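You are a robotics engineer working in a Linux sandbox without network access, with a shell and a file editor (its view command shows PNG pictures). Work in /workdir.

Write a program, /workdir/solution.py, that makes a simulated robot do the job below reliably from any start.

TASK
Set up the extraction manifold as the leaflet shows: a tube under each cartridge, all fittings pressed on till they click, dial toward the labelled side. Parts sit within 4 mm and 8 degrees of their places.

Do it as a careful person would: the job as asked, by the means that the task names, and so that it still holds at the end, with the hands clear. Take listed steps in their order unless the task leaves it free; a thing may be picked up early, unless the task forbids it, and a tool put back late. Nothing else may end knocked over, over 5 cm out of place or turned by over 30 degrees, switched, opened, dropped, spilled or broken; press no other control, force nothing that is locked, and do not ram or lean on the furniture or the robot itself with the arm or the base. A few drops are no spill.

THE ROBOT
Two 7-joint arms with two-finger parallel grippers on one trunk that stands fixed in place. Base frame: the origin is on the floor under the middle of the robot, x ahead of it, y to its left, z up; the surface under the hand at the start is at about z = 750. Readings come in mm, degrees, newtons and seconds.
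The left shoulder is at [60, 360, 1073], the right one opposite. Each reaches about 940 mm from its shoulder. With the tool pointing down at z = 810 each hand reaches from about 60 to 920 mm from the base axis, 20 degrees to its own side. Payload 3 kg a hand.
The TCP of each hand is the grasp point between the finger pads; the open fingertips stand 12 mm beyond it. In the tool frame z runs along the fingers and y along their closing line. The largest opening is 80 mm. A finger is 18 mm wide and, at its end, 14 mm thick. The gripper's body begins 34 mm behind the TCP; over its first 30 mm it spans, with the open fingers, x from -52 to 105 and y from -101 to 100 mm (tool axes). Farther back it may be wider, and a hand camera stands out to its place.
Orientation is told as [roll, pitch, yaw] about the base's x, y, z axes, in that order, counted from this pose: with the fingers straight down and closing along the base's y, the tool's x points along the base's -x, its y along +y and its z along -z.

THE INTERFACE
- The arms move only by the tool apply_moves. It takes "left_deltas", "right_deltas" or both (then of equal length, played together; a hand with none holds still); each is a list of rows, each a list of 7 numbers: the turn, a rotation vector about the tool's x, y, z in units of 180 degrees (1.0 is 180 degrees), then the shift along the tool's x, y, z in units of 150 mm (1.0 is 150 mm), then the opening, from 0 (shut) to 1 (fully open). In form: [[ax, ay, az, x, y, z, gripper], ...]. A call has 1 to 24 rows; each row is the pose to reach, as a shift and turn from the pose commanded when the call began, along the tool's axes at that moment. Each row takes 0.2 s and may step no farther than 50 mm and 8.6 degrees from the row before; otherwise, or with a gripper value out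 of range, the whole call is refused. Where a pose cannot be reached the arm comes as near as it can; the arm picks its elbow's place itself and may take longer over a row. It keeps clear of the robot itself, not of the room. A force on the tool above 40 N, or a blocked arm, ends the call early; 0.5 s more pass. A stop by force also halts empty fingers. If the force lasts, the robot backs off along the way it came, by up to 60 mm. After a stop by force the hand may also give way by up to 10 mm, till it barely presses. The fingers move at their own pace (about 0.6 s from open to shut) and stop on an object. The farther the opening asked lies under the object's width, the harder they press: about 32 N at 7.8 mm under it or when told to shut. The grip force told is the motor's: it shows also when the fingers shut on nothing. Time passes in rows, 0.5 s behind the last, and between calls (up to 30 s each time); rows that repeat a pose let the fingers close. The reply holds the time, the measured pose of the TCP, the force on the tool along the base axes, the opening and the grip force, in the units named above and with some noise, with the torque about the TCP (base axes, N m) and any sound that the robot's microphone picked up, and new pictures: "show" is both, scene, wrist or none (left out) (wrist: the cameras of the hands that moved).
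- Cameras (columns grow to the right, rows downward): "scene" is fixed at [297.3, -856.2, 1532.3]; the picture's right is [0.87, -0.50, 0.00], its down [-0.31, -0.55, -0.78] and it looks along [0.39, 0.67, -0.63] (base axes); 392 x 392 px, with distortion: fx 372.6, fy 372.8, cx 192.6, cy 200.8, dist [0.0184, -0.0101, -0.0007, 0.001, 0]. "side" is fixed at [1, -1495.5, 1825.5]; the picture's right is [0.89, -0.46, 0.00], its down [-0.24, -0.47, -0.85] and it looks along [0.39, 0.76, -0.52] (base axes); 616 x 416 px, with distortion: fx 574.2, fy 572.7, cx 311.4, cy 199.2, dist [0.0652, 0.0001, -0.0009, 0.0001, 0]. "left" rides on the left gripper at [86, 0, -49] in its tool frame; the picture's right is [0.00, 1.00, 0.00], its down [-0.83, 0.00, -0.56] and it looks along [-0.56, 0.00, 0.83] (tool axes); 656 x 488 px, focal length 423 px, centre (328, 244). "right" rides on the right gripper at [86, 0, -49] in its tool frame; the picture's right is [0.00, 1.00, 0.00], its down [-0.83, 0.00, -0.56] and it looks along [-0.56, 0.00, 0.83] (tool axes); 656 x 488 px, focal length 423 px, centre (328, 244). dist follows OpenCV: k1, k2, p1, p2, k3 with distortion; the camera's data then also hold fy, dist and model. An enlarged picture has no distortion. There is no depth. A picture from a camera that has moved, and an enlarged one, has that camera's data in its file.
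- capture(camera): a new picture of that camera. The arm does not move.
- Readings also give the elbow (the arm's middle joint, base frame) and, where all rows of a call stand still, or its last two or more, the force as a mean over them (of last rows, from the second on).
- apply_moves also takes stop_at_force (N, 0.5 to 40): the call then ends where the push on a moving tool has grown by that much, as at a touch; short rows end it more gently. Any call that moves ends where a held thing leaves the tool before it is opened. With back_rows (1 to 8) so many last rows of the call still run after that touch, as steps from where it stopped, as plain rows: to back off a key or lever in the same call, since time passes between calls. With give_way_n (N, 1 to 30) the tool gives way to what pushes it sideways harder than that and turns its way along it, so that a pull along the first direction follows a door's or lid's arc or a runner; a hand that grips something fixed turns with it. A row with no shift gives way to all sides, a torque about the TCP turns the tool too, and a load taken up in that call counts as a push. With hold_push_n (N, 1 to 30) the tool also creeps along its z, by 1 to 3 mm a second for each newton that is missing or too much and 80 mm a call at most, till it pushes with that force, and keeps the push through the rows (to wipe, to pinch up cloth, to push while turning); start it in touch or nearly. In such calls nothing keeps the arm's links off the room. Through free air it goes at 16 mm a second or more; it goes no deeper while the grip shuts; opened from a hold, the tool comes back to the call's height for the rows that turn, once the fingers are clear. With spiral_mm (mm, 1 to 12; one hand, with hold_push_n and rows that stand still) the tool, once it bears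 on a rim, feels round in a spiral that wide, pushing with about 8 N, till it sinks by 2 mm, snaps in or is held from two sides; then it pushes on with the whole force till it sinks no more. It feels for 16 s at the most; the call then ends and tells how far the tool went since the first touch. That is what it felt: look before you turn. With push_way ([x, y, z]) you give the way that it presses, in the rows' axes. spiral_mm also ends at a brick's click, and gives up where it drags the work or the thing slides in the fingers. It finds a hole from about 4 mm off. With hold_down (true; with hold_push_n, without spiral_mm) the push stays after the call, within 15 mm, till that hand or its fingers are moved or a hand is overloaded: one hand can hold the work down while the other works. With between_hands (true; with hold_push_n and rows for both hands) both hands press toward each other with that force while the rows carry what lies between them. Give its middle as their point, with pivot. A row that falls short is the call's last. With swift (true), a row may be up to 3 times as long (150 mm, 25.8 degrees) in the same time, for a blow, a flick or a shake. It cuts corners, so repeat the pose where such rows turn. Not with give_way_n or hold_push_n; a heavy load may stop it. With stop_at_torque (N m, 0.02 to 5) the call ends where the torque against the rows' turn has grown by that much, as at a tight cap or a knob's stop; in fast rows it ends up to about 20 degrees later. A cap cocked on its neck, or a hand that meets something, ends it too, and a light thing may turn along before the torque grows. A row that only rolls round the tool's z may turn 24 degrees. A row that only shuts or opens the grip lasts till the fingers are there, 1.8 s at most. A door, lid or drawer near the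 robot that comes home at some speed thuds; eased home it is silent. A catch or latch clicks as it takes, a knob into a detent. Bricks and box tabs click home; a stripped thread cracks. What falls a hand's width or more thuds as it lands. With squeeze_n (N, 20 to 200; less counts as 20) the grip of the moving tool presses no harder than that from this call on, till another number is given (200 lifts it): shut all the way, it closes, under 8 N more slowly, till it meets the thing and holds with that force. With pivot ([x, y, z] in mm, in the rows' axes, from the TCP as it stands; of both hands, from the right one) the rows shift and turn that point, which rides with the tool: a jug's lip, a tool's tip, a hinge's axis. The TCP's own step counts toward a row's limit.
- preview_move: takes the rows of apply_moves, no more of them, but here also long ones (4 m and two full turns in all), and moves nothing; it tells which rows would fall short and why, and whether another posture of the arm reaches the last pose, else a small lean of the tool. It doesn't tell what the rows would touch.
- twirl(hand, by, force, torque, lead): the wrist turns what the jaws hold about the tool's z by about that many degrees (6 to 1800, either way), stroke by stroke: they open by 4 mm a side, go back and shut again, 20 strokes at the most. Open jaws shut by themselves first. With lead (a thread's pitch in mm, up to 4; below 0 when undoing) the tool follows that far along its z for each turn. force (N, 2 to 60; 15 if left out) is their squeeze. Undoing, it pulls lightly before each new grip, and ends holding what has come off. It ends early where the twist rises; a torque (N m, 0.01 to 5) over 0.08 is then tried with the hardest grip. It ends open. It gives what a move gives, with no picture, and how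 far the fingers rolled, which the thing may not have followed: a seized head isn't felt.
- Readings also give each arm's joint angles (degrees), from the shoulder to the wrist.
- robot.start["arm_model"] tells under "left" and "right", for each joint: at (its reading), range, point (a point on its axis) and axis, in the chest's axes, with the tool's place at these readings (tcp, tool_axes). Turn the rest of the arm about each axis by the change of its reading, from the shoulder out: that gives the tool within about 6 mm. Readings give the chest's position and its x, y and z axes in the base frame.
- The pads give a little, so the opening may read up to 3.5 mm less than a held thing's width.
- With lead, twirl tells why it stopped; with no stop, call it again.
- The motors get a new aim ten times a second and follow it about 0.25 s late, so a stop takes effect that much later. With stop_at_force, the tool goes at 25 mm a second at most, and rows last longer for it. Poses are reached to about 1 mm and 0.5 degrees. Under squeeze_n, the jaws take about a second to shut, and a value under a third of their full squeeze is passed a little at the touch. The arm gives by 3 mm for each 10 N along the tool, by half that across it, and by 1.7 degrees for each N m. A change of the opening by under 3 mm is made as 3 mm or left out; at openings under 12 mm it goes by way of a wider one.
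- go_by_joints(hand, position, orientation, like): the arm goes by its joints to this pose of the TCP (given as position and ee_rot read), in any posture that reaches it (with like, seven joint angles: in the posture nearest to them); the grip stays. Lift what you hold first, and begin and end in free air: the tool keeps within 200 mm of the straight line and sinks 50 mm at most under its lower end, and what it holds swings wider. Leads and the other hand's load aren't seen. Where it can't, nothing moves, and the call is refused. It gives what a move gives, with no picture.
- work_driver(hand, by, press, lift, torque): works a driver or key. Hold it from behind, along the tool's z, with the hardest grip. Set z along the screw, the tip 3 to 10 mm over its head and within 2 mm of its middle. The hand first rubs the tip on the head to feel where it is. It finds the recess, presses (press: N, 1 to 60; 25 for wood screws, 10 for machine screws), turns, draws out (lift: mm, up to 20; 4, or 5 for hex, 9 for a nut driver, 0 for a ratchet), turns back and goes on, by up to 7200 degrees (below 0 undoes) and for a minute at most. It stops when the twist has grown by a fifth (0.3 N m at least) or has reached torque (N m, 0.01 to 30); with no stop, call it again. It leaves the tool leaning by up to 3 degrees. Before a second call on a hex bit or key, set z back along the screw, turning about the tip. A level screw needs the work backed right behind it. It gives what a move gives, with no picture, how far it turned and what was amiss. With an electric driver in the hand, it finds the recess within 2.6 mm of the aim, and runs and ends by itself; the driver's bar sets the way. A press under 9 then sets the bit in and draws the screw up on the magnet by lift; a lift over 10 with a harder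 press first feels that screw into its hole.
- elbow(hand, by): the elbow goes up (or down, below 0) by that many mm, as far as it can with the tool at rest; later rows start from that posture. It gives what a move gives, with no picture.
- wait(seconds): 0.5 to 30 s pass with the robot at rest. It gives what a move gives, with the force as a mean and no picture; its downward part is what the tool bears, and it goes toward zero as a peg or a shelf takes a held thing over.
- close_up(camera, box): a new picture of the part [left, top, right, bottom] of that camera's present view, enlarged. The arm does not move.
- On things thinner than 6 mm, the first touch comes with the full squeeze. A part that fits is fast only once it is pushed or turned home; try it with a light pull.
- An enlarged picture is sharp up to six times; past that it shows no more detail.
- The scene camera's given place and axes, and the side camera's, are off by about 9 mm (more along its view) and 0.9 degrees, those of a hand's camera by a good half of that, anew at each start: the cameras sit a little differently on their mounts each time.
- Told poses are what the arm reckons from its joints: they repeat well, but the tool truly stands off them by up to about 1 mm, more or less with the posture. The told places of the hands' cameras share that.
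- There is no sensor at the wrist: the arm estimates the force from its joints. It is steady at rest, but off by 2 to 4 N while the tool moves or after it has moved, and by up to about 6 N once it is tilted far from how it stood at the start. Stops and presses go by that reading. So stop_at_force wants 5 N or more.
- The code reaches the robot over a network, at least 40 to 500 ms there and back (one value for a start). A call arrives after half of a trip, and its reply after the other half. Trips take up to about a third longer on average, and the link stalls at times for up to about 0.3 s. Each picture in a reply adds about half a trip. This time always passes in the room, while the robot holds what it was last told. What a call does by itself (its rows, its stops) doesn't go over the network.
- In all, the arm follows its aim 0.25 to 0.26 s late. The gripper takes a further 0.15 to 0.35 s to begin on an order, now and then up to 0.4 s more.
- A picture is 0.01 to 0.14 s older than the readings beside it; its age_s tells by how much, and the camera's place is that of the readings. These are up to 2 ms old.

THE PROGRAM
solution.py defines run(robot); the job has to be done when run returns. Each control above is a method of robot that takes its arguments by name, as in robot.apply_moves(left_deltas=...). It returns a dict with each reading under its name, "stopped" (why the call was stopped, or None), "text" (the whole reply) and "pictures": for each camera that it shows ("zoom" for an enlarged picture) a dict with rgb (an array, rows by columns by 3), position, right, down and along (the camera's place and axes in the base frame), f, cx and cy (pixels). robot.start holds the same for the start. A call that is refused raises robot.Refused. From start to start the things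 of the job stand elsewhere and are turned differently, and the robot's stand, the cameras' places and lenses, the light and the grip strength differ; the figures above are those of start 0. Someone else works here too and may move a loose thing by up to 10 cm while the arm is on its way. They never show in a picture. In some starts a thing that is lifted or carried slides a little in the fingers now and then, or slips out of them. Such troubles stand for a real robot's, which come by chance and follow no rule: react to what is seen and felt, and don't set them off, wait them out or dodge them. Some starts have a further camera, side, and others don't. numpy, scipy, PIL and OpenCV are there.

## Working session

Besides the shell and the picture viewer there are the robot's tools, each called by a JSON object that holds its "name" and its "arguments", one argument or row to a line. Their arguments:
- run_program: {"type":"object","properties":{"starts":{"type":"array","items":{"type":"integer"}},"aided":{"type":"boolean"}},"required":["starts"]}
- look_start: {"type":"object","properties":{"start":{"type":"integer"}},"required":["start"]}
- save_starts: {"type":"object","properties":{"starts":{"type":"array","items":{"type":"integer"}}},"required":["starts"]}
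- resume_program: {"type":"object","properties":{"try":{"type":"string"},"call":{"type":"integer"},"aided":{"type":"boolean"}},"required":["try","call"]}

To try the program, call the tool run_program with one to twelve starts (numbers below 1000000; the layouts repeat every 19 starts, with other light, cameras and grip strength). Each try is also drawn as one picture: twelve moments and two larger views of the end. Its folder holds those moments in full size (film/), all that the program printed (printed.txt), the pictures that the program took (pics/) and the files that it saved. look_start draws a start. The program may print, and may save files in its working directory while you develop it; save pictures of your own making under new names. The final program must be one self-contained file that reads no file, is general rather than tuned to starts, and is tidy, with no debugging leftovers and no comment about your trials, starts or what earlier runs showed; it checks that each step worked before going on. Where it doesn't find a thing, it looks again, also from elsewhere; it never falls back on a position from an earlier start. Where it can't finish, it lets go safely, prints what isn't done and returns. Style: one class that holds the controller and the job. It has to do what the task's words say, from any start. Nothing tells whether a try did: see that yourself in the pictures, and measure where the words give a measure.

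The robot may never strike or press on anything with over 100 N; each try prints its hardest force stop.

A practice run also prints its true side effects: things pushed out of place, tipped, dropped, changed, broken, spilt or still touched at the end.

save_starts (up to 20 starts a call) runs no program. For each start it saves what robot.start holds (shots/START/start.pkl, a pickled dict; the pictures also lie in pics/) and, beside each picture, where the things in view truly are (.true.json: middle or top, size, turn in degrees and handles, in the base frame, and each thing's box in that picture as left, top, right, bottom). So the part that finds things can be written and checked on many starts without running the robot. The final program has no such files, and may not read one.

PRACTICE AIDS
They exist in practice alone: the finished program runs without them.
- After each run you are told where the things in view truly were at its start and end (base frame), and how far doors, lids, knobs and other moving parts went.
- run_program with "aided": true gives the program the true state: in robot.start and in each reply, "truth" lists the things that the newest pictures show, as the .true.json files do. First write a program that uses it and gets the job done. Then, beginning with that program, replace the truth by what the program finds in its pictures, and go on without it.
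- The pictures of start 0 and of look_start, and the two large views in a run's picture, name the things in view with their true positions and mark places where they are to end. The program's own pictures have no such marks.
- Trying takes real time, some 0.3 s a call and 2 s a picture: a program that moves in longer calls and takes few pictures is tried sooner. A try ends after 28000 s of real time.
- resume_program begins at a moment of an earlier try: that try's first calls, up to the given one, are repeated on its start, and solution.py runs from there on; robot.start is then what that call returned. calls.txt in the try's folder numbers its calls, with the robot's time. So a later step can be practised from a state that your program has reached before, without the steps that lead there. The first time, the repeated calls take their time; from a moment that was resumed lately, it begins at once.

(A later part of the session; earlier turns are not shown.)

```bash
cd /workdir; export OMP_NUM_THREADS=1; ./mk.sh; (python t21.py 0 1 2 3 4 5 6 7 8 9 > o1.txt 2>&1 &) ; (python t21.py 10 11 12 13 14 15 16 17 18 > o2.txt 2>&1 &) ; cat src/a_shapes.py src/c_arm.py
```

```text
"""Sets up a solid-phase extraction manifold with two arms and their hand cameras.

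Every thing is a few boxes and rods. These shapes are fitted to the edges in the
pictures, and they are the obstacles by which grips and ways are chosen. A part
that lies on the bench is first stood up in the rack and then taken from above.

Lengths are in mm, angles in degrees, poses are 4 x 4 matrices. A thing's own frame
has its origin at its foot or tip, z up, x to its back and y toward place 1.
"""
import collections
import functools
import itertools
from types import SimpleNamespace

import cv2
import numpy as np
from scipy import ndimage
from scipy.optimize import least_squares
from scipy.spatial.transform import Rotation

BENCH = 750.0
HANDS = ('left', 'right')
PLACES = (81, 53, 25, -25, -53, -81)


# ---------------------------------------------------------------- poses

def frame(x=0.0, y=0.0, z=0.0, yaw=0.0, pitch=0.0, roll=0.0):
    pose = np.eye(4)
    if yaw or pitch or roll:
        pose[:3, :3] = Rotation.from_euler('ZYX', [yaw, pitch, roll], degrees=True).as_matrix()
    pose[:3, 3] = x, y, z
    return pose


def twist(step):
    """The pose made of a shift and a rotation vector."""
    pose = frame(*step[:3])
    pose[:3, :3] = Rotation.from_rotvec(step[3:6], degrees=True).as_matrix()
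    return pose


def untwist(pose):
    return np.r_[pose[:3, 3], Rotation.from_matrix(pose[:3, :3]).as_rotvec(degrees=True)]


def gap(first, second):
    """The distance and the angle between two poses."""
    step = untwist(inv(first) @ second)
    return norm(step[:3]), norm(step[3:])


def carry(pose, points):
    return np.asarray(points) @ pose[:3, :3].T + pose[:3, 3]


def raised(pose, height):
    return frame(z=height) @ pose


def upright(pose):
    return pose[2, 2] > 0.8


def heading(vector):
    return np.degrees(np.arctan2(vector[1], vector[0]))


def unit(vectors):
    return vectors / (norm(vectors, axis=-1, keepdims=True) + 1e-9)


inv, norm = np.linalg.inv, np.linalg.norm
DOWN = frame(pitch=180)
SIZE = np.array([656.0, 488.0])
CAMERA = frame(86, 0, -49, pitch=-34.27) @ frame(yaw=90)


# ---------------------------------------------------------------- shapes

# Blueness, greenness and darkness against the bench.
COLOURS = {'bench': (0, 0, 0), 'white': (0, 0, 0), 'grey': (0, 0, 0), 'glass': (0, 0, 0),
           'dark': (0, 0, -0.2), 'blue': (0.27, -0.05, -0.09), 'green': (0.06, 0.17, -0.12),
           'red': (-0.31, -0.165, -0.08), 'amber': (-0.22, -0.025, -0.11), 'brass': (-0.18, 0.035, -0.1)}
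NAMES, TINTS = list(COLOURS), np.array(list(COLOURS.values()))


def box(colour, x, y, z, base=frame()):
    low, high = np.array([x, y, z], float).T
    return NAMES.index(colour), False, base @ frame(*(low + high) / 2), (high - low) / 2


def rod(colour, radius, z, base=frame()):
    return NAMES.index(colour), True, base @ frame(z=np.mean(z)), np.array([radius, radius, np.ptp(z) / 2])


def hole(colour, radius, x, y, z):
    return rod(colour, radius, (z - 1, z + 0.05), frame(x, y))


def moved(pose, shape):
    return [(colour, is_rod, pose @ place, half) for colour, is_rod, place, half in shape]


SHELVES = (13, 33.5, 44)  # the heights of the rack's steps
RACK_SEATS = {'stopcock': [frame(0, 42 * k, 5) for k in range(6)],
              'cartridge': [frame(68, 42 * k, 4) for k in range(1, 6)],
              'tube': [frame(134.3, 42 * k, 4) for k in range(1, 6)],
              'gauge': [frame(134.3, 2, 34)]}
RACK_SEATS['plug'] = RACK_SEATS['stopcock']

# The first solid of a shape is the mark by which it is spotted.
SHAPES = {
    'stopcock': [rod('blue', 5.8, (8, 36.8)), rod('white', 1.9, (0.3, 8)), rod('white', 4.2, (-9, 7), frame(z=17, pitch=90)),
                 box('white', (-14, -9.2), (-1.7, 1.7), (9.2, 24.8))],
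    'plug': [rod('red', 6, (8, 25.6)), rod('red', 1.9, (0.3, 8))],
    'cartridge': [rod('green', 7.7, (39, 69)), rod('white', 7.7, (11, 39)), rod('white', 7.7, (69, 75)),
                  rod('white', 10.5, (75, 76.5)), rod('white', 1.9, (0.3, 11)), hole('dark', 6.5, 0, 0, 76.5)],
    'tube': [rod('amber', 7.75, (5, 81)), rod('white', 7.9, (81, 89.2)), rod('amber', 7.75, (89.2, 99.3)), rod('amber', 5, (0, 5))],
    'gauge': [rod('brass', 4, (0, 25)), rod('brass', 7, (10, 17.5)), rod('brass', 4.5, (17.5, 25)),
              rod('dark', 20.9, (-8.8, 8.8), frame(z=45, pitch=90)), rod('white', 18.9, (-9, -8), frame(z=45, pitch=90))],
    'carrier': [box('blue', (-10.5, 10.5), (-6.7, 6.7), (64, 101.2)), box('white', (-17, 17), (-94.7, 94.7), (58.5, 63.2)),
                box('white', (-39.5, 39.5), (-96.7, 96.7), (10, 11.2)), box('glass', (-39.5, 39.5), (-97, 97), (0, 10))],
    'lid': [box('blue', (-15.2, 15.2), (-8.2, 8.2), (19, 41)), box('white', (-50, 50), (-107.4, 107.4), (9.8, 17.3)),
            box('white', (-41, 41), (-98, 98), (0, 9.8)), rod('brass', 8.8, (18, 30.5), frame(37)),
            *(rod('dark', 5.9, (18.2, 27.4), frame(y=y)) for y in PLACES)],
    'tank': [box('blue', (-47.6, -47.5), (-40, 40), (11.6, 30.4)),
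             rod('brass', 6.7, (104.9, 111), frame(z=30, roll=-90)), rod('brass', 3.7, (111, 126.6), frame(z=30, roll=-90)),
             *(box('glass', x, (-105, 105), (0, 122)) for x in ((-47.5, -42.5), (42.5, 47.5))),
             *(box('glass', (-47.5, 47.5), y, (0, 122)) for y in ((-105, -100), (100, 105)))],
    'rack': [box('grey', (-27, 33), (-19.5, 231), (0, 13)), box('grey', (33, 98), (-19.5, 231), (0, 33.5)),
             box('grey', (98, 170), (-19.5, 231), (0, 44)),
             *(hole('dark', 2.4, *seat[:2, 3], 13) for seat in RACK_SEATS['stopcock']),
             *(hole('dark', 9, *seat[:2, 3], 33.5) for seat in RACK_SEATS['cartridge']),
             *(hole('dark', 9, *seat[:2, 3], 44) for seat in RACK_SEATS['tube'])],
}
SHAPES['filled rack'] = [rod(colour, 7.75, z, seat) for seat in RACK_SEATS['tube'] for colour, z in
                         (('amber', (40, 81)), ('white', (81, 89)), ('amber', (89, 99.5)))] + SHAPES['rack']

# Behind the rack stand the leaflet and other people's things: the arms keep out of there.
KEEP_OUT = [box('glass', (0, 600), (-1500, 1500), (0, 700), frame(224, pitch=16))]


def hand_shape(opening):
    """The gripper and its camera in the tool frame; the pads come first."""
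    fingers = [box(colour, (-x, x), sorted(side * (opening / 2 + np.array(y))), z)
               for colour, x, y, z in (('dark', 9, (0, 14), (-6.5, 12)), ('grey', 10, (3, 20), (-20, -6.5)),
                                       ('grey', 10.5, (9, 25), (-34, -20))) for side in (-1, 1)]
    return fingers + [box('white', (-20, 20), (-95, 95), (-42, -34)), box('white', (-28, 28), (-101, 101), (-110, -42)),
                      box('white', (-52, -28), (-18, 18), (-83, -49)),
                      box('dark', (0, 66), (-8, 8), (-5.5, 5.5), frame(26, 0, -91, pitch=-22)),
                      box('dark', (-12, 12), (-12, 12), (-25, -1), CAMERA)]


def stack(shape):
    colour, is_rod, pose, half = map(np.array, zip(*shape))
    return SimpleNamespace(colour=colour, is_rod=is_rod, turn=pose[:, :3, :3], middle=pose[:, :3, 3], half=half)


def skin(shape, step):
    """Points all over the surface of a shape."""
    points = []
    for _, is_rod, pose, half in shape:
        grid = np.array(list(itertools.product(*(np.linspace(-h, h, int(np.ceil(2 * h / step)) + 1) for h in half))))
        grid = grid[(np.abs(grid) > half - 1e-6).any(1)]
        if is_rod:
            grid[:, :2] *= np.minimum(1, half[0] / (norm(grid[:, :2], axis=1, keepdims=True) + 1e-9))
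        points.append(carry(pose, grid))
    return np.vstack(points)


def cover(shape, step, radius=0):
    """Balls (x, y, z, radius) on the surface of a shape."""
    points = skin(shape, step)
    return np.c_[points, np.full(len(points), radius)]


@functools.lru_cache(maxsize=None)
def hand_balls(opening):
    """Groups of balls that cover the hand. Those of the pads are hollow: they may come a little nearer to things."""
    shape = hand_shape(opening)
    wrist = np.array([[0, 0, -125, 52], [0, 0, -165, 52], [0, 0, -210, 55], [0, 0, -250, 45], [0, -58, -132, 32.0]])
    return [cover(shape[:2], 5, -2), cover(shape[2:6], 7.5), cover(shape[-2:], 6), cover(shape[6:-2], 9), wrist]


def room_around(pose, balls, solids, most):
    """The least distance from the balls to the solids and (but for hollow balls) to the bench, told up to `most`."""
    points, radii = carry(pose, balls[:, :3]), balls[:, 3]
    room = min(most, (points[:, 2] - radii).min() - BENCH) if radii[0] >= 0 else most
    extent = np.einsum('mij,mj->mi', np.abs(solids.turn), solids.half) + most + radii.max()
    for k in np.flatnonzero(((solids.middle + extent > points.min(0)) & (solids.middle - extent < points.max(0))).all(1)):
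        local = (points - solids.middle[k]) @ solids.turn[k]
        beyond = np.abs(local) - solids.half[k]
        if solids.is_rod[k]:
            beyond = np.c_[np.hypot(local[:, 0], local[:, 1]) - solids.half[k, 0], beyond[:, 2]]
        outside = np.maximum(beyond, 0)
        distance = np.sqrt(np.einsum('ni,ni->n', outside, outside))
        room = min(room, (np.where(distance > 0, distance, -1) - radii).min())
        if room < 0:
            break
    return room


def cast(solids, eye, points):
    """For the rays from the eye through the points: the first solid met and how far off it is."""
    rays, away = unit(points - eye), eye - solids.middle
    close = (away ** 2 - solids.half ** 2).sum(1) < (rays @ away.T) ** 2
    ray, solid = np.nonzero(close & (solids.colour != NAMES.index('glass')))
    origin, half = np.einsum('mji,mj->im', solids.turn, away)[:, solid], solids.half[solid].T
    way = np.einsum('pji,pj->ip', solids.turn[solid], rays[ray]) + 1e-12
    ends = (-half - origin) / way, (half - origin) / way
    near, far = np.minimum(*ends), np.maximum(*ends)
    a, b = (way[:2] ** 2).sum(0), (origin[:2] * way[:2]).sum(0)
    square = b * b - a * ((origin[:2] ** 2).sum(0) - half[0] ** 2)
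    root = np.sign(square) * np.sqrt(np.abs(square))
    enter = np.maximum(near[2], np.where(solids.is_rod[solid], (-b - root) / a, near[:2].max(0)))
    leave = np.minimum(far[2], np.where(solids.is_rod[solid], (-b + root) / a, far[:2].min(0)))
    depth = np.full(close.shape, np.inf)
    depth[ray, solid] = np.where((enter < leave) & (enter > 0), enter, np.inf)
    return np.where(depth.min(1) < np.inf, depth.argmin(1), -1), depth.min(1)

# ---------------------------------------------------------------- arms

def chain(arm, joints):
    """The joints' places and axes and the tool's pose, for many postures at once."""
    pose, places, axes = np.tile(arm.chest, (len(joints), 1, 1)), [], []
    for point, axis, angle in zip(arm.point, arm.axis, np.radians(joints - arm.at).T):
        places.append(pose[:, :3, :3] @ point + pose[:, :3, 3])
        axes.append(pose[:, :3, :3] @ axis)
        turn = np.tile(np.eye(4), (len(joints), 1, 1))
        turn[:, :3, :3] = Rotation.from_rotvec(np.outer(angle, axis)).as_matrix()
        turn[:, :3, 3] = point - turn[:, :3, :3] @ point
        pose = pose @ turn
    return np.stack(places, 1), np.stack(axes, 1), pose @ arm.tool


EASY_POSTURE = np.array([0, 10, 0, 110, 0, 65, -45.0])
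STRAIN = np.array([0.1, 0.1, 1.5, 0.1, 0.4, 0.4, 0.1]) / 90 ** 2
OUT_OF_REACH = 100  # more strain than any posture has


def strain(arm, joints):
    """How awkward postures are: far from the easy one, or near a joint's end."""
    squeezed = np.maximum(0, 1 - np.minimum(joints - arm.low, arm.high - joints) / 12)
    return (joints - EASY_POSTURE) ** 2 @ STRAIN + (squeezed ** 2).sum(-1)


def nearest_postures(arm, tools, joints, easing=0):
    """Joint angles near the given ones for many tool poses, and whether they reach them."""
    for count in range(easing + 8):
        joints = np.clip(joints, arm.low, arm.high)
        places, axes, now = chain(arm, joints)
        turn = Rotation.from_matrix(tools[:, :3, :3] @ now[:, :3, :3].transpose(0, 2, 1)).as_rotvec()
        error = np.c_[(tools[:, :3, 3] - now[:, :3, 3]) / 300, turn]
        levers = np.concatenate([np.cross(axes, now[:, None, :3, 3] - places) / 300, axes], 2)
        ease = np.zeros_like(joints)
        if count < easing:
            ease = np.radians(np.stack([strain(arm, joints - k) - strain(arm, joints + k) for k in np.eye(7)], 1) * 500)
            ease = np.clip(ease, -0.1, 0.1)
        miss = (error - np.einsum('nji,nj->ni', levers, ease))[..., None]
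        step = ease + (levers @ np.linalg.solve(levers.transpose(0, 2, 1) @ levers + 0.002 * np.eye(6), miss))[..., 0]
        last, joints = joints, joints + np.degrees(step / np.maximum(1, np.abs(step).max(1, keepdims=True) / 0.35))
    off_shoulder = norm(places[:, 4:, :2] - arm.other_shoulder, axis=2).min(1) > 260
    off_chest = norm(places[:, 5, :2] * (1, 0.4), axis=1) > 215
    return last, off_shoulder & off_chest & (norm(error, axis=1) < 0.005)


def postures(arm, tools):
    """Easy joint angles for many tool poses, and whether they reach them; if need be, the forearm twists or the elbow swings."""
    side = np.sign(arm.axis[0][2])
    bearing = heading((tools[:, :2, 3] - arm.shoulder).T)
    roll = side * (bearing - heading(tools[:, :3, 1].T) + 90)
    joints, strains = np.tile(EASY_POSTURE, (len(tools), 1)), np.full(len(tools), np.inf)
    for twisted, swung in ((0, 0), (110, 0), (-110, 0), (0, 50), (0, -50)):
        seeds = np.tile(EASY_POSTURE + [0, 0.7 * abs(swung), swung, 0, twisted, 0, 0], (len(tools), 1))
        seeds[:, 0], seeds[:, 6] = side * bearing - 1.1 * swung, (roll - twisted + 225) % 360 - 225
        again = np.flatnonzero(strains > 0.8)
        if len(again):
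            found, reached = nearest_postures(arm, tools[again], seeds[again], 24)
            cost = np.where(reached, strain(arm, found), OUT_OF_REACH)
            better = cost < strains[again]
            joints[again[better]], strains[again[better]] = found[better], cost[better]
    return joints, strains < OUT_OF_REACH


def straight_legs(arm, first, last):
    """Postures from the first to the last, in short legs, that keep the TCP on the straight line."""
    ends = chain(arm, np.array([first, last]))[2]
    joints = np.linspace(first, last, int(max(np.abs(last - first).max() / 28, gap(*ends)[0] / 80)) + 2)
    tools = chain(arm, joints)[2]
    tools[:, :3, 3] = np.linspace(*ends[:, :3, 3], len(tools))
    return nearest_postures(arm, tools, joints)[0]


def filled_in(arm, corners):
    """Postures at short steps from corner to corner."""
    tools = chain(arm, corners)[2]
    lengths = norm(np.diff(tools[:, :3, 3], axis=0), axis=1) + 2.5 * np.abs(np.diff(corners, axis=0)).max(1)
    return np.vstack([*(np.linspace(first, last, int(length / 25) + 1, endpoint=False)
                        for first, last, length in zip(corners, corners[1:], lengths)), corners[-1]])


def arm_balls(places, axes):
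    """Balls that cover the wrist and the forearm, which bulges to one side."""
    wrist, forearm = places[5], places[3] - places[5]
    return np.array([[*(wrist + forearm * share), 65] for share in (0, 0.2, 0.45, 0.7, 1)]
                    + [[*(wrist + forearm * share + axes[5] * aside), 52] for share, aside in ((0, 80), (0.25, 70))]
                    + [[*places[6], 56]])


def glide(poses, shift, turn):
    """Rows along a chain of poses, each of that shift and turn at the most, slower toward both ends."""
    legs = [untwist(inv(first) @ second) for first, second in zip(poses, poses[1:])]
    passed = np.cumsum([0] + [max(norm(leg[:3]) / shift, norm(leg[3:]) / turn, 1e-3) for leg in legs])
    shares = np.linspace(0, 1, int(1.5 * passed[-1]) + 2)[1:-1]
    marks = np.interp(shares ** 2 * (3 - 2 * shares) * passed[-1], passed, range(len(poses)))
    return [poses[int(mark)] @ twist(legs[int(mark)] * (mark % 1)) for mark in marks] + [poses[-1]]


def looking(eye, target, yaw=None):
    """The tool pose at which its camera looks from the eye at the target."""
    sight = np.subtract(target, eye)
    yaw = heading(sight) if yaw is None else yaw
    ahead = sight @ frame(yaw=yaw)[:3, 0]
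    return frame(*eye, yaw, np.degrees(np.arctan2(-sight[2], ahead)) - 55.73) @ DOWN @ frame(*-CAMERA[:3, 3])


def room_at(tool, places, axes, body, solids, most):
    """The room round an arm: `body` covers its hand in the tool frame, `places` and `axes` are its joints'."""
    for pose, balls in [(tool, group) for group in body] + [(frame(), arm_balls(places, axes))]:
        most = room_around(pose, balls, solids, most) if most > 1 else most
    return most


# ---------------------------------------------------------------- grips

# The width in the jaws, the fingertips' height on a standing thing, the TCP's place along a lying one, its length.
GRIP = {'stopcock': (12, 27, 35, 37), 'plug': (12, 12, 26.5, 26), 'cartridge': (15.5, 44.5, 59, 76.5),
        'tube': (16, 81, 88, 100), 'gauge': (42, 33, 45, 66), 'carrier': (14, 78, 0, 0), 'lid': (16, 30, 0, 0),
        'tank': (5, 105, 0, 0)}
ROUND = ('plug', 'cartridge', 'tube')
STICKS = ('tube', 'cartridge')
JUTTING = {'stopcock': slice(3, 4), 'gauge': slice(3)}  # the handle and the stem, which the pads must clear
PLAY = 10  # how much wider than the thing the jaws open


def pad_depth(tilt):
    """How far the pads of a tilted hand reach under its TCP."""
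    return 12 * np.cos(np.radians(tilt)) + 9 * abs(np.sin(np.radians(tilt)))


def grip(take, width, cost, skew=0, held=None):
    """A way to take a thing: the tool in its frame before and after the jaws have shut, and what speaks against it."""
    slant = np.radians(abs(skew))
    return SimpleNamespace(take=take, held=take if held is None else held, width=width, cost=cost + slant * 2,
                           opening=round(width / np.cos(slant) + 18 * np.tan(slant)) + PLAY)


def standing_grips(kind):
    width, tips, middle, _ = GRIP[kind]
    tilts = (0, -12) if kind == 'stopcock' else (0, -8, 8, -16, 16, -25)
    if kind == 'tank':  # by its front wall
        return [grip(frame(-45, z=tips + pad_depth(0), yaw=spin) @ DOWN, width, 0) for spin in (-90, 90)]
    if kind == 'gauge':  # by the rim of its case, or by dial and back
        return ([grip(frame(back, z=middle, roll=roll) @ frame(yaw=spin, pitch=tilt) @ DOWN, width, abs(tilt) / 25 + abs(roll) / 30 + back / 20)
                 for spin in (0, 180) for tilt in tilts[:5] for roll in (0, -15, 15, -30, 30) for back in (0, 6)]
                + [grip(frame(z=middle + 5, yaw=spin, pitch=tilt) @ DOWN, 18, abs(tilt) / 25)
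                   for spin in (-90, 90) for tilt in (*tilts, 25)])
    holds = [(tilt, 0) for tilt in tilts] + [(-25, 3)] * (kind == 'tube')
    return [grip(frame(z=tips + higher + pad_depth(tilt), yaw=spin, pitch=tilt) @ DOWN, width, abs(tilt) / 25 + higher / 12)
            for spin in range(0, 360, 15 if kind in RACK_SEATS else 180) for tilt, higher in holds]


def lying_grips(kind, pose, to_stand):
    """To stand a thing up, the hand leans halfway toward its top; to shift it, any grip will do."""
    width, _, along, length = GRIP[kind]

    def tool(place, yaw, tilt):
        x, y, z = carry(pose, (0, 0, place))
        return inv(pose) @ frame(x, y, max(z - 5.2, BENCH + 0.8) + pad_depth(tilt), heading(pose[:3, 2]) + yaw, tilt) @ DOWN

    if to_stand:
        return [grip(tool(along, 0, tilt), width, abs(tilt - 51) / 50) for tilt in (51, 52.5, 46, 40)]
    if kind == 'gauge':  # by its round case, from any side
        sides = [grip(tool(along, yaw, tilt), width, abs(tilt) / 80) for yaw in range(0, 360, 10) for tilt in (0, -12, 12, -24, 24, 36)]
    else:
        middle = along if kind == 'stopcock' else SHAPES[kind][0][2][2, 3]
        sides = [grip(tool(middle + shift, yaw + skew, tilt), width, abs(tilt) / 80 + abs(shift) / 20, skew, tool(middle + shift, yaw, tilt))
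                 for shift in ((-4, -20, -34) if length > 70 else (0, 3)) for yaw in (0, 180)
                 for tilt in (0, -20, 20, 40) for skew in (0, -20, 20, -40, 40)]
    if kind in JUTTING:
        part = stack(moved(pose, SHAPES[kind][JUTTING[kind]]))
        sides = [way for way in sides if room_around(pose @ way.take, hand_balls(width + 7)[0], part, 3) > 2.9]
    ends = [grip(tool(length / 2, yaw, tilt) @ frame(aside), length, 1.5 + abs(tilt) / 80 + abs(aside) / 10)
            for yaw in (-90, 90) for tilt in (0, -20, 20) for aside in (0, -5, 5) if length < 60 and tilt * aside == 0]
    return sides + ends


def strokes(kind, pose):
    """Straight pushes with a stick on a lying thing: where they begin, their way, and where they may take its middle."""
    length, body = GRIP[kind][3], carry(pose, skin(SHAPES[kind], 3))
    middle = carry(pose, (0, 0, length / 2))
    level = BENCH + max((height for height in SHELVES if BENCH + height < body[:, 2].min() + 5), default=0)
    for yaw, aside in itertools.product(range(0, 360, 15), np.array([0, -0.1, 0.1, -0.25, 0.25, -0.4, 0.4]) * length):
        line = frame(*middle[:2], level + 2.5, yaw) @ frame(y=aside)
        ahead, beside, _ = carry(inv(line), body).T
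        if np.abs(beside).min() < 2:
            behind = ahead[np.abs(beside) < 11].min() - 12
            way = line[:3, 0] * (ahead[np.abs(beside) < 2].min() - behind + 30)
            yield frame(*carry(line, (behind, 0, 0))), way, middle + line[:3, 0] * 38 / (1 + (5 * aside / length) ** 2)
```

```bash
cd /workdir; cat src/b_vision.py
```

```text
# ---------------------------------------------------------------- pictures

def project(view, points):
    local = (points - view.pose[:3, 3]) @ view.pose[:3, :3]
    return local[..., :2] / np.maximum(local[..., 2:], 1) * view.focal + view.centre


def at_height(view, pixels, z):
    """Where the rays through the pixels meet the level z."""
    flat = (np.asarray(pixels, float) - view.centre) / view.focal
    rays = np.concatenate([flat, np.ones_like(flat[..., :1])], -1) @ view.pose[:3, :3].T
    return view.pose[:3, 3] + rays * (z - view.pose[2, 3]) / rays[..., 2:]


def inside(view, pixels, margin=3):
    return ((pixels > margin) & (pixels < np.array(view.rgb.shape[1::-1]) - 1 - margin)).all(-1)


def sample(image, pixels):
    return cv2.remap(image, pixels.astype(np.float32), None, cv2.INTER_LINEAR, borderMode=cv2.BORDER_REPLICATE)


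def balanced(rgb, white):
    """The picture without the camera's cast and exposure."""
    image = cv2.GaussianBlur(rgb.astype(np.float32), (0, 0), 0.7) / np.float32(white)
    return image / np.percentile(image[::4, ::4], 70)


def tints(colours):
    """Blueness, greenness and brightness."""
    red, green, blue = np.moveaxis(colours, -1, 0)
    total = red + green + blue + 0.15
    return np.stack([(blue - red) / total, (green - (red + blue) / 2) / total, 0.15 * np.log(total / 3.15)], -1)


def speckle_matches(views, search, step):
    """Pixels of the same bench speckles in each pair of views."""
    half, size = int(14 / step), int(700 / step)
    corner = np.mean([at_height(view, view.centre, BENCH) for view in views], 0) - [350, 350, 0]
    grid = corner + step * np.dstack([*np.indices((size, size)), np.zeros((size, size))])
    maps = []
    for view in views:
        pixels = project(view, grid)
        fingers = (pixels[..., 1] > 360) & (np.abs(pixels[..., 0] - view.centre[0]) > 140)
        grey = np.log(sample(view.rgb, pixels).astype(np.float32).mean(2) + 5)
        detail = cv2.GaussianBlur(grey, (0, 0), 0.9 / step) - cv2.GaussianBlur(grey, (0, 0), 3.5 / step)
        seen = cv2.erode((inside(view, pixels) & ~fingers).astype(np.uint8), np.ones((2 * half + 7,) * 2))
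        maps.append((np.clip(detail, -0.08, 0.08), seen))
    matches, wide = [], half + search
    for (first, (one, seen)), (second, (other, also_seen)) in itertools.combinations(zip(views, maps), 2):
        pairs = []
        for i, j in itertools.product(range(wide, size - wide - 1, 2 * half), repeat=2):
            patch = one[i - half:i + half + 1, j - half:j + half + 1]
            if not (seen[i, j] and also_seen[i, j]) or np.mean(np.abs(patch) > 0.079) > 0.08:
                continue
            score = cv2.matchTemplate(other[i - wide:i + wide + 1, j - wide:j + wide + 1], patch, cv2.TM_CCOEFF_NORMED)
            k, m = np.unravel_index(score.argmax(), score.shape)
            if score[k, m] > 0.55 and 0 < min(k, m) and max(k, m) < 2 * search:
                shift = [k + summit(*score[k - 1:k + 2, m]) - search, m + summit(*score[k, m - 1:m + 2]) - search, 0]
                pairs.append([project(first, grid[i, j]), project(second, grid[i, j] + step * np.array(shift))])
        if len(pairs) > 4:
            matches.append((first, second, np.array(pairs)))
    return matches


def summit(before, peak, after):
    return np.clip((after - before) / (2 * (2 * peak - before - after) + 1e-9), -0.5, 0.5)


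def pad_edges(views, mount, widest):
    """Points on the straight edges of the open pads (tool frame), and the pixels and pixel normals that they show at."""
    marks = np.array([[(6.75, y, 11.3), (0.61, 0, 0.79)] for y in np.arange(43, 48.5)]
                     + [[(9, 49, z), (0.55, 0.84, 0)] for z in range(-3, 9, 2)])
    points, outward = np.vstack([marks, marks * [1, -1, 1]]).transpose(1, 0, 2)
    steady = SimpleNamespace(pose=CAMERA @ mount, focal=views[0].focal, centre=views[0].centre,
                             image=np.mean([view.image for view in views], 0))
    change, seen = np.tile(-TINTS[NAMES.index('dark')], (len(points), 1)), points
    for reach in (widest, 1):
        shifts, clear, _ = edge_shifts(steady, seen, outward, change, reach)
        seen = seen + shifts[:, None] * outward
    pixels = project(steady, seen)
    kept = (clear > 0.15) & inside(views[0], pixels, 5)
    return points[kept], pixels[kept], unit(project(steady, seen + outward) - pixels)[kept]


def camera_mount(views):
    """How the camera truly sits on its hand: all views must agree on the bench's speckles and on the pads.

    The pads' span tells its depth best, but is not believed where the speckles tell a quite different one.
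    """
    def misses(error, any_span):
        for view in views:
            view.pose = view.told @ twist(error)
        apart = [at_height(first, pairs[:, 0], BENCH) - at_height(second, pairs[:, 1], BENCH)
                 for first, second, pairs in matches]
        on_hand = SimpleNamespace(pose=CAMERA @ twist(error), focal=views[0].focal, centre=views[0].centre)
        beside = np.repeat(((project(on_hand, points * [1, 1 + any_span * error[6] / 100, 1]) - pixels) * normals).sum(1), 40)
        return np.concatenate([each[:, :2].ravel() for each in apart] + [beside, error / [10, 10, 10, 1, 1, 1, 10]])

    def solve(scale=0.7, any_span=False):
        found = least_squares(misses, error, loss='cauchy', f_scale=scale, args=(any_span,)).x
        misses(found, any_span)
        return found

    error, (points, pixels, normals) = np.zeros(7), (np.zeros((0, size)) for size in (3, 2, 2))
    for search, step, scales in ((26, 1.0, (6, 3, 1.5, 0.7)), (10, 1.0, (3, 1.5)), (5, 0.7, (1.5, 0.7))):
        matches = speckle_matches(views, search, step)
        for scale in scales:
            error = solve(scale)
        points, pixels, normals = pad_edges(views, twist(error), 2 + 0.7 * scales[0])
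    return twist(solve(any_span=abs(solve(any_span=True)[2] - solve()[2]) > 2.5))


@functools.lru_cache(maxsize=None)
def edge_points(kind):
    """Rows of point, direction, rod radius and solid along all the edges that a shape can show."""
    rows = []
    for index, (colour, is_rod, pose, half) in enumerate(SHAPES[kind]):
        if NAMES[colour] == 'glass':
            continue
        step, marks = max(1.0, half.max() / 12), []
        for axis in (2,) if is_rod else range(3):
            along = np.eye(3)[axis]
            count = int(2 * (half[axis] - 0.7) / step)
            spots = (np.arange(count) - (count - 1) / 2) * step
            if is_rod:
                marks += [(spot * along, along, side * half[0]) for spot in spots for side in (-1, 1)]
            else:
                corners = [half * np.roll([0, a, b], axis) for a, b in itertools.product((-1, 1), repeat=2)]
                marks += [(corner + spot * along, along, 0) for spot in spots for corner in corners]
        if is_rod:
            for angle in np.linspace(0, 2 * np.pi, int(np.clip(4 * half[0], 12, 40)), endpoint=False):
                marks += [(half * [np.cos(angle), np.sin(angle), side], [-np.sin(angle), np.cos(angle), 0], 0)
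                          for side in (-1, 1)]
        rows += [[*carry(pose, point), *pose[:3, :3] @ way, radius, index] for point, way, radius in marks]
    if kind == 'stopcock':  # where the white barrel comes out of the body
        round_barrel = np.linspace(0, 2 * np.pi, 28, endpoint=False)
        y, z = 4.15 * np.cos(round_barrel), 17 + 4.15 * np.sin(round_barrel)
        for side in (-1, 1):
            seam = np.c_[side * np.sqrt(5.8 ** 2 - y ** 2), y, z]
            rows += np.c_[seam, unit(np.gradient(seam, axis=0)), np.zeros((len(seam), 2))].tolist()
    return np.array(rows)


def outline(kind, pose, view, others):
    """The edges that the thing shows in the view: points, their normals, and the change of tint across them."""
    eye, rows = view.pose[:3, 3], edge_points(kind)
    points, way, radius, own = carry(pose, rows[:, :3]), rows[:, 3:6] @ pose[:3, :3].T, rows[:, 6:7], rows[:, 7]
    toward = eye - points - way * ((eye - points) * way).sum(1, keepdims=True)
    lean = np.clip(radius / (norm(toward, axis=1, keepdims=True) + 1e-9), -1, 1)
    points = points + radius * (lean * unit(toward) + np.sqrt(1 - lean ** 2) * np.cross(way, unit(toward)))
    shown = inside(view, project(view, points), 6) & (np.abs((unit(points - eye) * way).sum(1)) < 0.98)
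    points, way, own = points[shown], way[shown], own[shown]
    normals = unit(np.cross(way, points - eye))
    solids = stack(moved(pose, SHAPES[kind]) + others)
    (before, near), (after, far) = (cast(solids, eye, points + side * 0.35 * normals) for side in (-1, 1))
    colours = np.append(solids.colour, NAMES.index('bench'))
    behind = np.where(before == own, far, near) - norm(points - eye, axis=1)
    kept = ((before == own) != (after == own)) & (behind > -2) & ((colours[before] != colours[after]) | (behind > 4))
    return points[kept], normals[kept], (TINTS[colours[after]] - TINTS[colours[before]])[kept]


def edge_shifts(view, points, normals, change, reach):
    """How far along its normal each edge truly lies, how clear it is there, and its pixel's size."""
    pixel = norm(points - view.pose[:3, 3], axis=1) / view.focal
    step = np.maximum(reach / 8, 0.6 * pixel)
    shifts = np.arange(-12, 13) * step[:, None]
    profile = sample(view.image, project(view, points[:, None] + shifts[..., None] * normals[:, None]))
    mean = profile.mean(1, keepdims=True)
    evenly = 10 * tints(mean + (profile - mean) / 10)  # linear in the colours, so that blur doesn't shift an edge
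    slope = 3.76 * ndimage.gaussian_filter1d(evenly, 1.5, axis=1, order=1, mode='nearest')
    size = (change ** 2).sum(1, keepdims=True)
    clear = np.where(size > 0, np.einsum('nkc,nc->nk', slope, change) / (size + 1e-9), np.abs(slope[..., 2]) / 0.04)
    away = shifts / np.maximum(reach, 1.5 * pixel)[:, None]
    rank = np.where(np.abs(away) <= 1, clear * (1 - 0.4 * away ** 2), -9)
    row, best = np.arange(len(points)), rank.argmax(1)
    before, peak, after = (clear[row, best + k] for k in (-1, 0, 1))
    return shifts[row, best] + step * summit(before, peak, after), np.clip(peak, 0, 1) * (peak >= np.maximum(before, after)), pixel


def in_the_way(kind, pose, view, others):
    """Those other solids that may hide the thing or lie behind it."""
    if not others:
        return []
    eye, solids, points = view.pose[:3, 3], stack(others), carry(pose, edge_points(kind)[::5, :3])
    rays = unit(points - eye)
    spread = norm(np.cross(rays[:, None], solids.middle - eye), axis=2).min(0)
    return list(itertools.compress(others, spread < norm(solids.half, axis=1) + 10))


def dial_proof(pose, view, others):
    """Up to 1 where that face of the gauge which is in sight is as light or as dark as it should be; down to -1 where not."""
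    eye = view.pose[:3, 3]
    facing = unit(carry(pose, (0, 0, 45)) - eye) @ pose[:3, 0]
    points = carry(pose, [(-9 * np.sign(facing), y, 45 + z) for y, z in itertools.product((-10, -5, 5, 10), repeat=2)])
    shown = inside(view, project(view, points)) & (cast(stack(view.hand + others), eye, points)[1] > norm(points - eye, axis=1))
    light = sample(view.image, project(view, points)[None])[0].mean(1)
    return facing * np.mean(np.clip((light - 0.52) / 0.2, -1, 1) * shown)


def fit(kind, pose, views, others, slack, reaches=(4, 2, 1.2, 1.2), axes=None):
    """Moves the shape onto its edges in the views; gives its pose and the share of edges that it met.

    `slack` is how far it may shift along and turn about `axes` (if left out: level ones at its mark, x along
    a lying thing). A stopcock is also free to spin about its own axis, and the gauge to face about.
    """
    if axes is None:
        axes = frame(*(pose @ SHAPES[kind][0][2])[:3, 3], heading(pose[:3, 2]))
    slack = np.r_[slack, 30 * (kind == 'stopcock')]
    hiding = [in_the_way(kind, pose, view, view.hand + others) for view in views]
    first, step, stiff = inv(axes) @ pose, np.zeros(7), np.diag(1 / np.maximum(slack, 1e-4) ** 2)
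    for reach in reaches:
        if kind == 'gauge' and sum(dial_proof(pose, view, solids) for view, solids in zip(views, hiding)) < -0.15:
            first, pose = first @ frame(yaw=180), pose @ frame(yaw=180)
        found = []
        for view, solids in zip(views, hiding):
            points, normals, change = outline(kind, pose, view, solids)
            if len(points):
                found.append((points, normals, change.any(1), *edge_shifts(view, points, normals, change, reach)))
        if sum(len(each[0]) for each in found) < 15:
            return pose, 0.0
        points, normals, coloured, shifts, clear, pixel = map(np.concatenate, zip(*found))
        spin = np.cross(points - pose[:3, 3], normals) @ pose[:3, 2]
        points, normals = carry(inv(axes), points) - step[:3], normals @ axes[:3, :3]
        lever, worth = np.c_[normals, np.radians(np.c_[np.cross(points, normals), spin])], np.where(coloured, 1, 0.3)
        weight = worth * np.minimum(clear / 0.4, 1) ** 2 / (0.12 + 0.5 * pixel) ** 2 * min(1, 5 * len(found) / worth.sum())
        scale, change = np.maximum(reach / 3, 0.7 * pixel), np.zeros(7)
        for wider in (3, 1.5, 1, 1):
            robust = weight / (1 + ((shifts - lever @ change) / (wider * scale)) ** 2) ** 2
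            change = np.linalg.solve(lever.T * robust @ lever + stiff, lever.T * robust @ shifts - stiff @ step)
        step += change
        pose = axes @ twist(step) @ first @ frame(yaw=step[6])
    met = np.minimum(clear / 0.3, 1) * np.exp(-((shifts - lever @ change) / np.maximum(reach / 2.5 + 0.3, 1.3 * pixel)) ** 2)
    return pose, float(met @ worth / (worth.sum() + 8))


def faint_proof(kind, pose, view, others):
    """How many more of the faint edges of a stopcock's handle, or of a cartridge's ends, are there than are wanting."""
    points, normals, change = outline(kind, pose, view, in_the_way(kind, pose, view, view.hand + others))
    faint = norm(carry(inv(pose), points)[:, :2], axis=1) > 6.3 if kind == 'stopcock' else ~change.any(1)
    if not faint.any():
        return 0
    shifts, clear, _ = edge_shifts(view, points[faint], normals[faint], change[faint], 1)
    return (np.minimum(clear / 0.3, 1) * np.exp(-(shifts / 0.8) ** 2) - 0.45).sum()


def best_fit(kind, poses, views, others, *how):
    """The best of the fits from several poses; in doubt, the one that is turned like the first."""
    def merit(each):
        proofs = [faint_proof(kind, each[0], view, others) for view in views] if kind in ('stopcock', 'cartridge') else 0
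        return each[1] + np.mean(proofs) / 100 - gap(each[0], poses[0])[1] / 9000

    fits = [fit(kind, pose, views, others, *how) for pose in poses]
    return max(fits, key=merit) if len(fits) > 1 else fits[0]


def spots(view, colour):
    """The middles of the patches of a colour, and of their halves, with their areas in pixels."""
    tint, wanted = tints(view.image)[..., :2], np.float32(TINTS[NAMES.index(colour), :2])
    along, across = np.moveaxis(tint @ np.array([wanted, [-wanted[1], wanted[0]]]).T, -1, 0)
    mask = (along > 0.42 * wanted @ wanted) & (np.abs(across) < 0.45 * along)
    mask = cv2.morphologyEx(mask.astype(np.uint8), cv2.MORPH_OPEN, np.ones((2, 2)))
    labels, _ = ndimage.label(cv2.morphologyEx(mask, cv2.MORPH_CLOSE, np.ones((3, 3))))
    for pixels in ndimage.value_indices(labels, ignore_value=0).values():
        pixels = np.array(pixels[::-1], float).T
        if len(pixels) >= 25:
            offsets = pixels - pixels.mean(0)
            side = offsets @ np.linalg.eigh(offsets.T @ offsets)[1][:, 1] > 0
            yield from ((part.mean(0), len(part)) for part in (pixels, pixels[side], pixels[~side]))


def mark_areas(kind, poses, view):
    """How many pixels the thing's mark would fill at each of the poses."""
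    _, is_rod, place, half = SHAPES[kind][0]
    sight = (inv(poses @ place) @ view.pose[:, 3])[:, :3]
    facing = np.abs(unit(sight))
    if is_rod:
        area = np.pi * half[0] ** 2 * facing[:, 2] + 4 * half[0] * half[2] * norm(facing[:, :2], axis=1)
    else:
        area = 4 * facing @ (half.prod() / half)
    return area * (view.focal / norm(sight, axis=1)) ** 2


@functools.lru_cache(maxsize=None)
def core_points(kind):
    """Points inside a shape's solids, and the tints that they should show."""
    shape = [solid for solid in SHAPES[kind] if NAMES[solid[0]] != 'glass']
    points = [carry(pose, np.outer((-0.75, -0.25, 0.25, 0.75), half * ((0, 0, 1) if is_rod else 1)))
              for _, is_rod, pose, half in shape]
    return np.vstack(points), np.repeat(TINTS[[solid[0] for solid in shape]], 4, 0)


def likeness(kind, poses, view):
    """A quick measure, up to 1, of how well the colours in the view suit the thing at each of the poses."""
    points, wanted = core_points(kind)
    pixels = project(view, points @ poses[:, :3, :3].transpose(0, 2, 1) + poses[:, None, :3, 3])
    apart = norm(tints(sample(view.image, pixels)) - wanted, axis=2)
    worth = np.where(wanted.any(1), 1, 0.3)
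    return (np.maximum(0, 1 - apart / 0.22) * inside(view, pixels)) @ worth / worth.sum()


def spun(kind, pose, step=60):
    """The pose and, for a stopcock, those with its handle elsewhere."""
    return [pose @ frame(yaw=spin) for spin in range(0, 360, step if kind == 'stopcock' else 360)]


def twins(kind, pose, step=60):
    """The pose and those that look much like it: with the handle elsewhere, or end for end."""
    mark = frame(*(pose @ SHAPES[kind][0][2])[:3, 3])
    ends = [pose, mark @ frame(yaw=180) @ inv(mark) @ pose] if kind == 'lid' or not upright(pose) else [pose]
    return [each for end in ends for each in spun(kind, end, step)]
```

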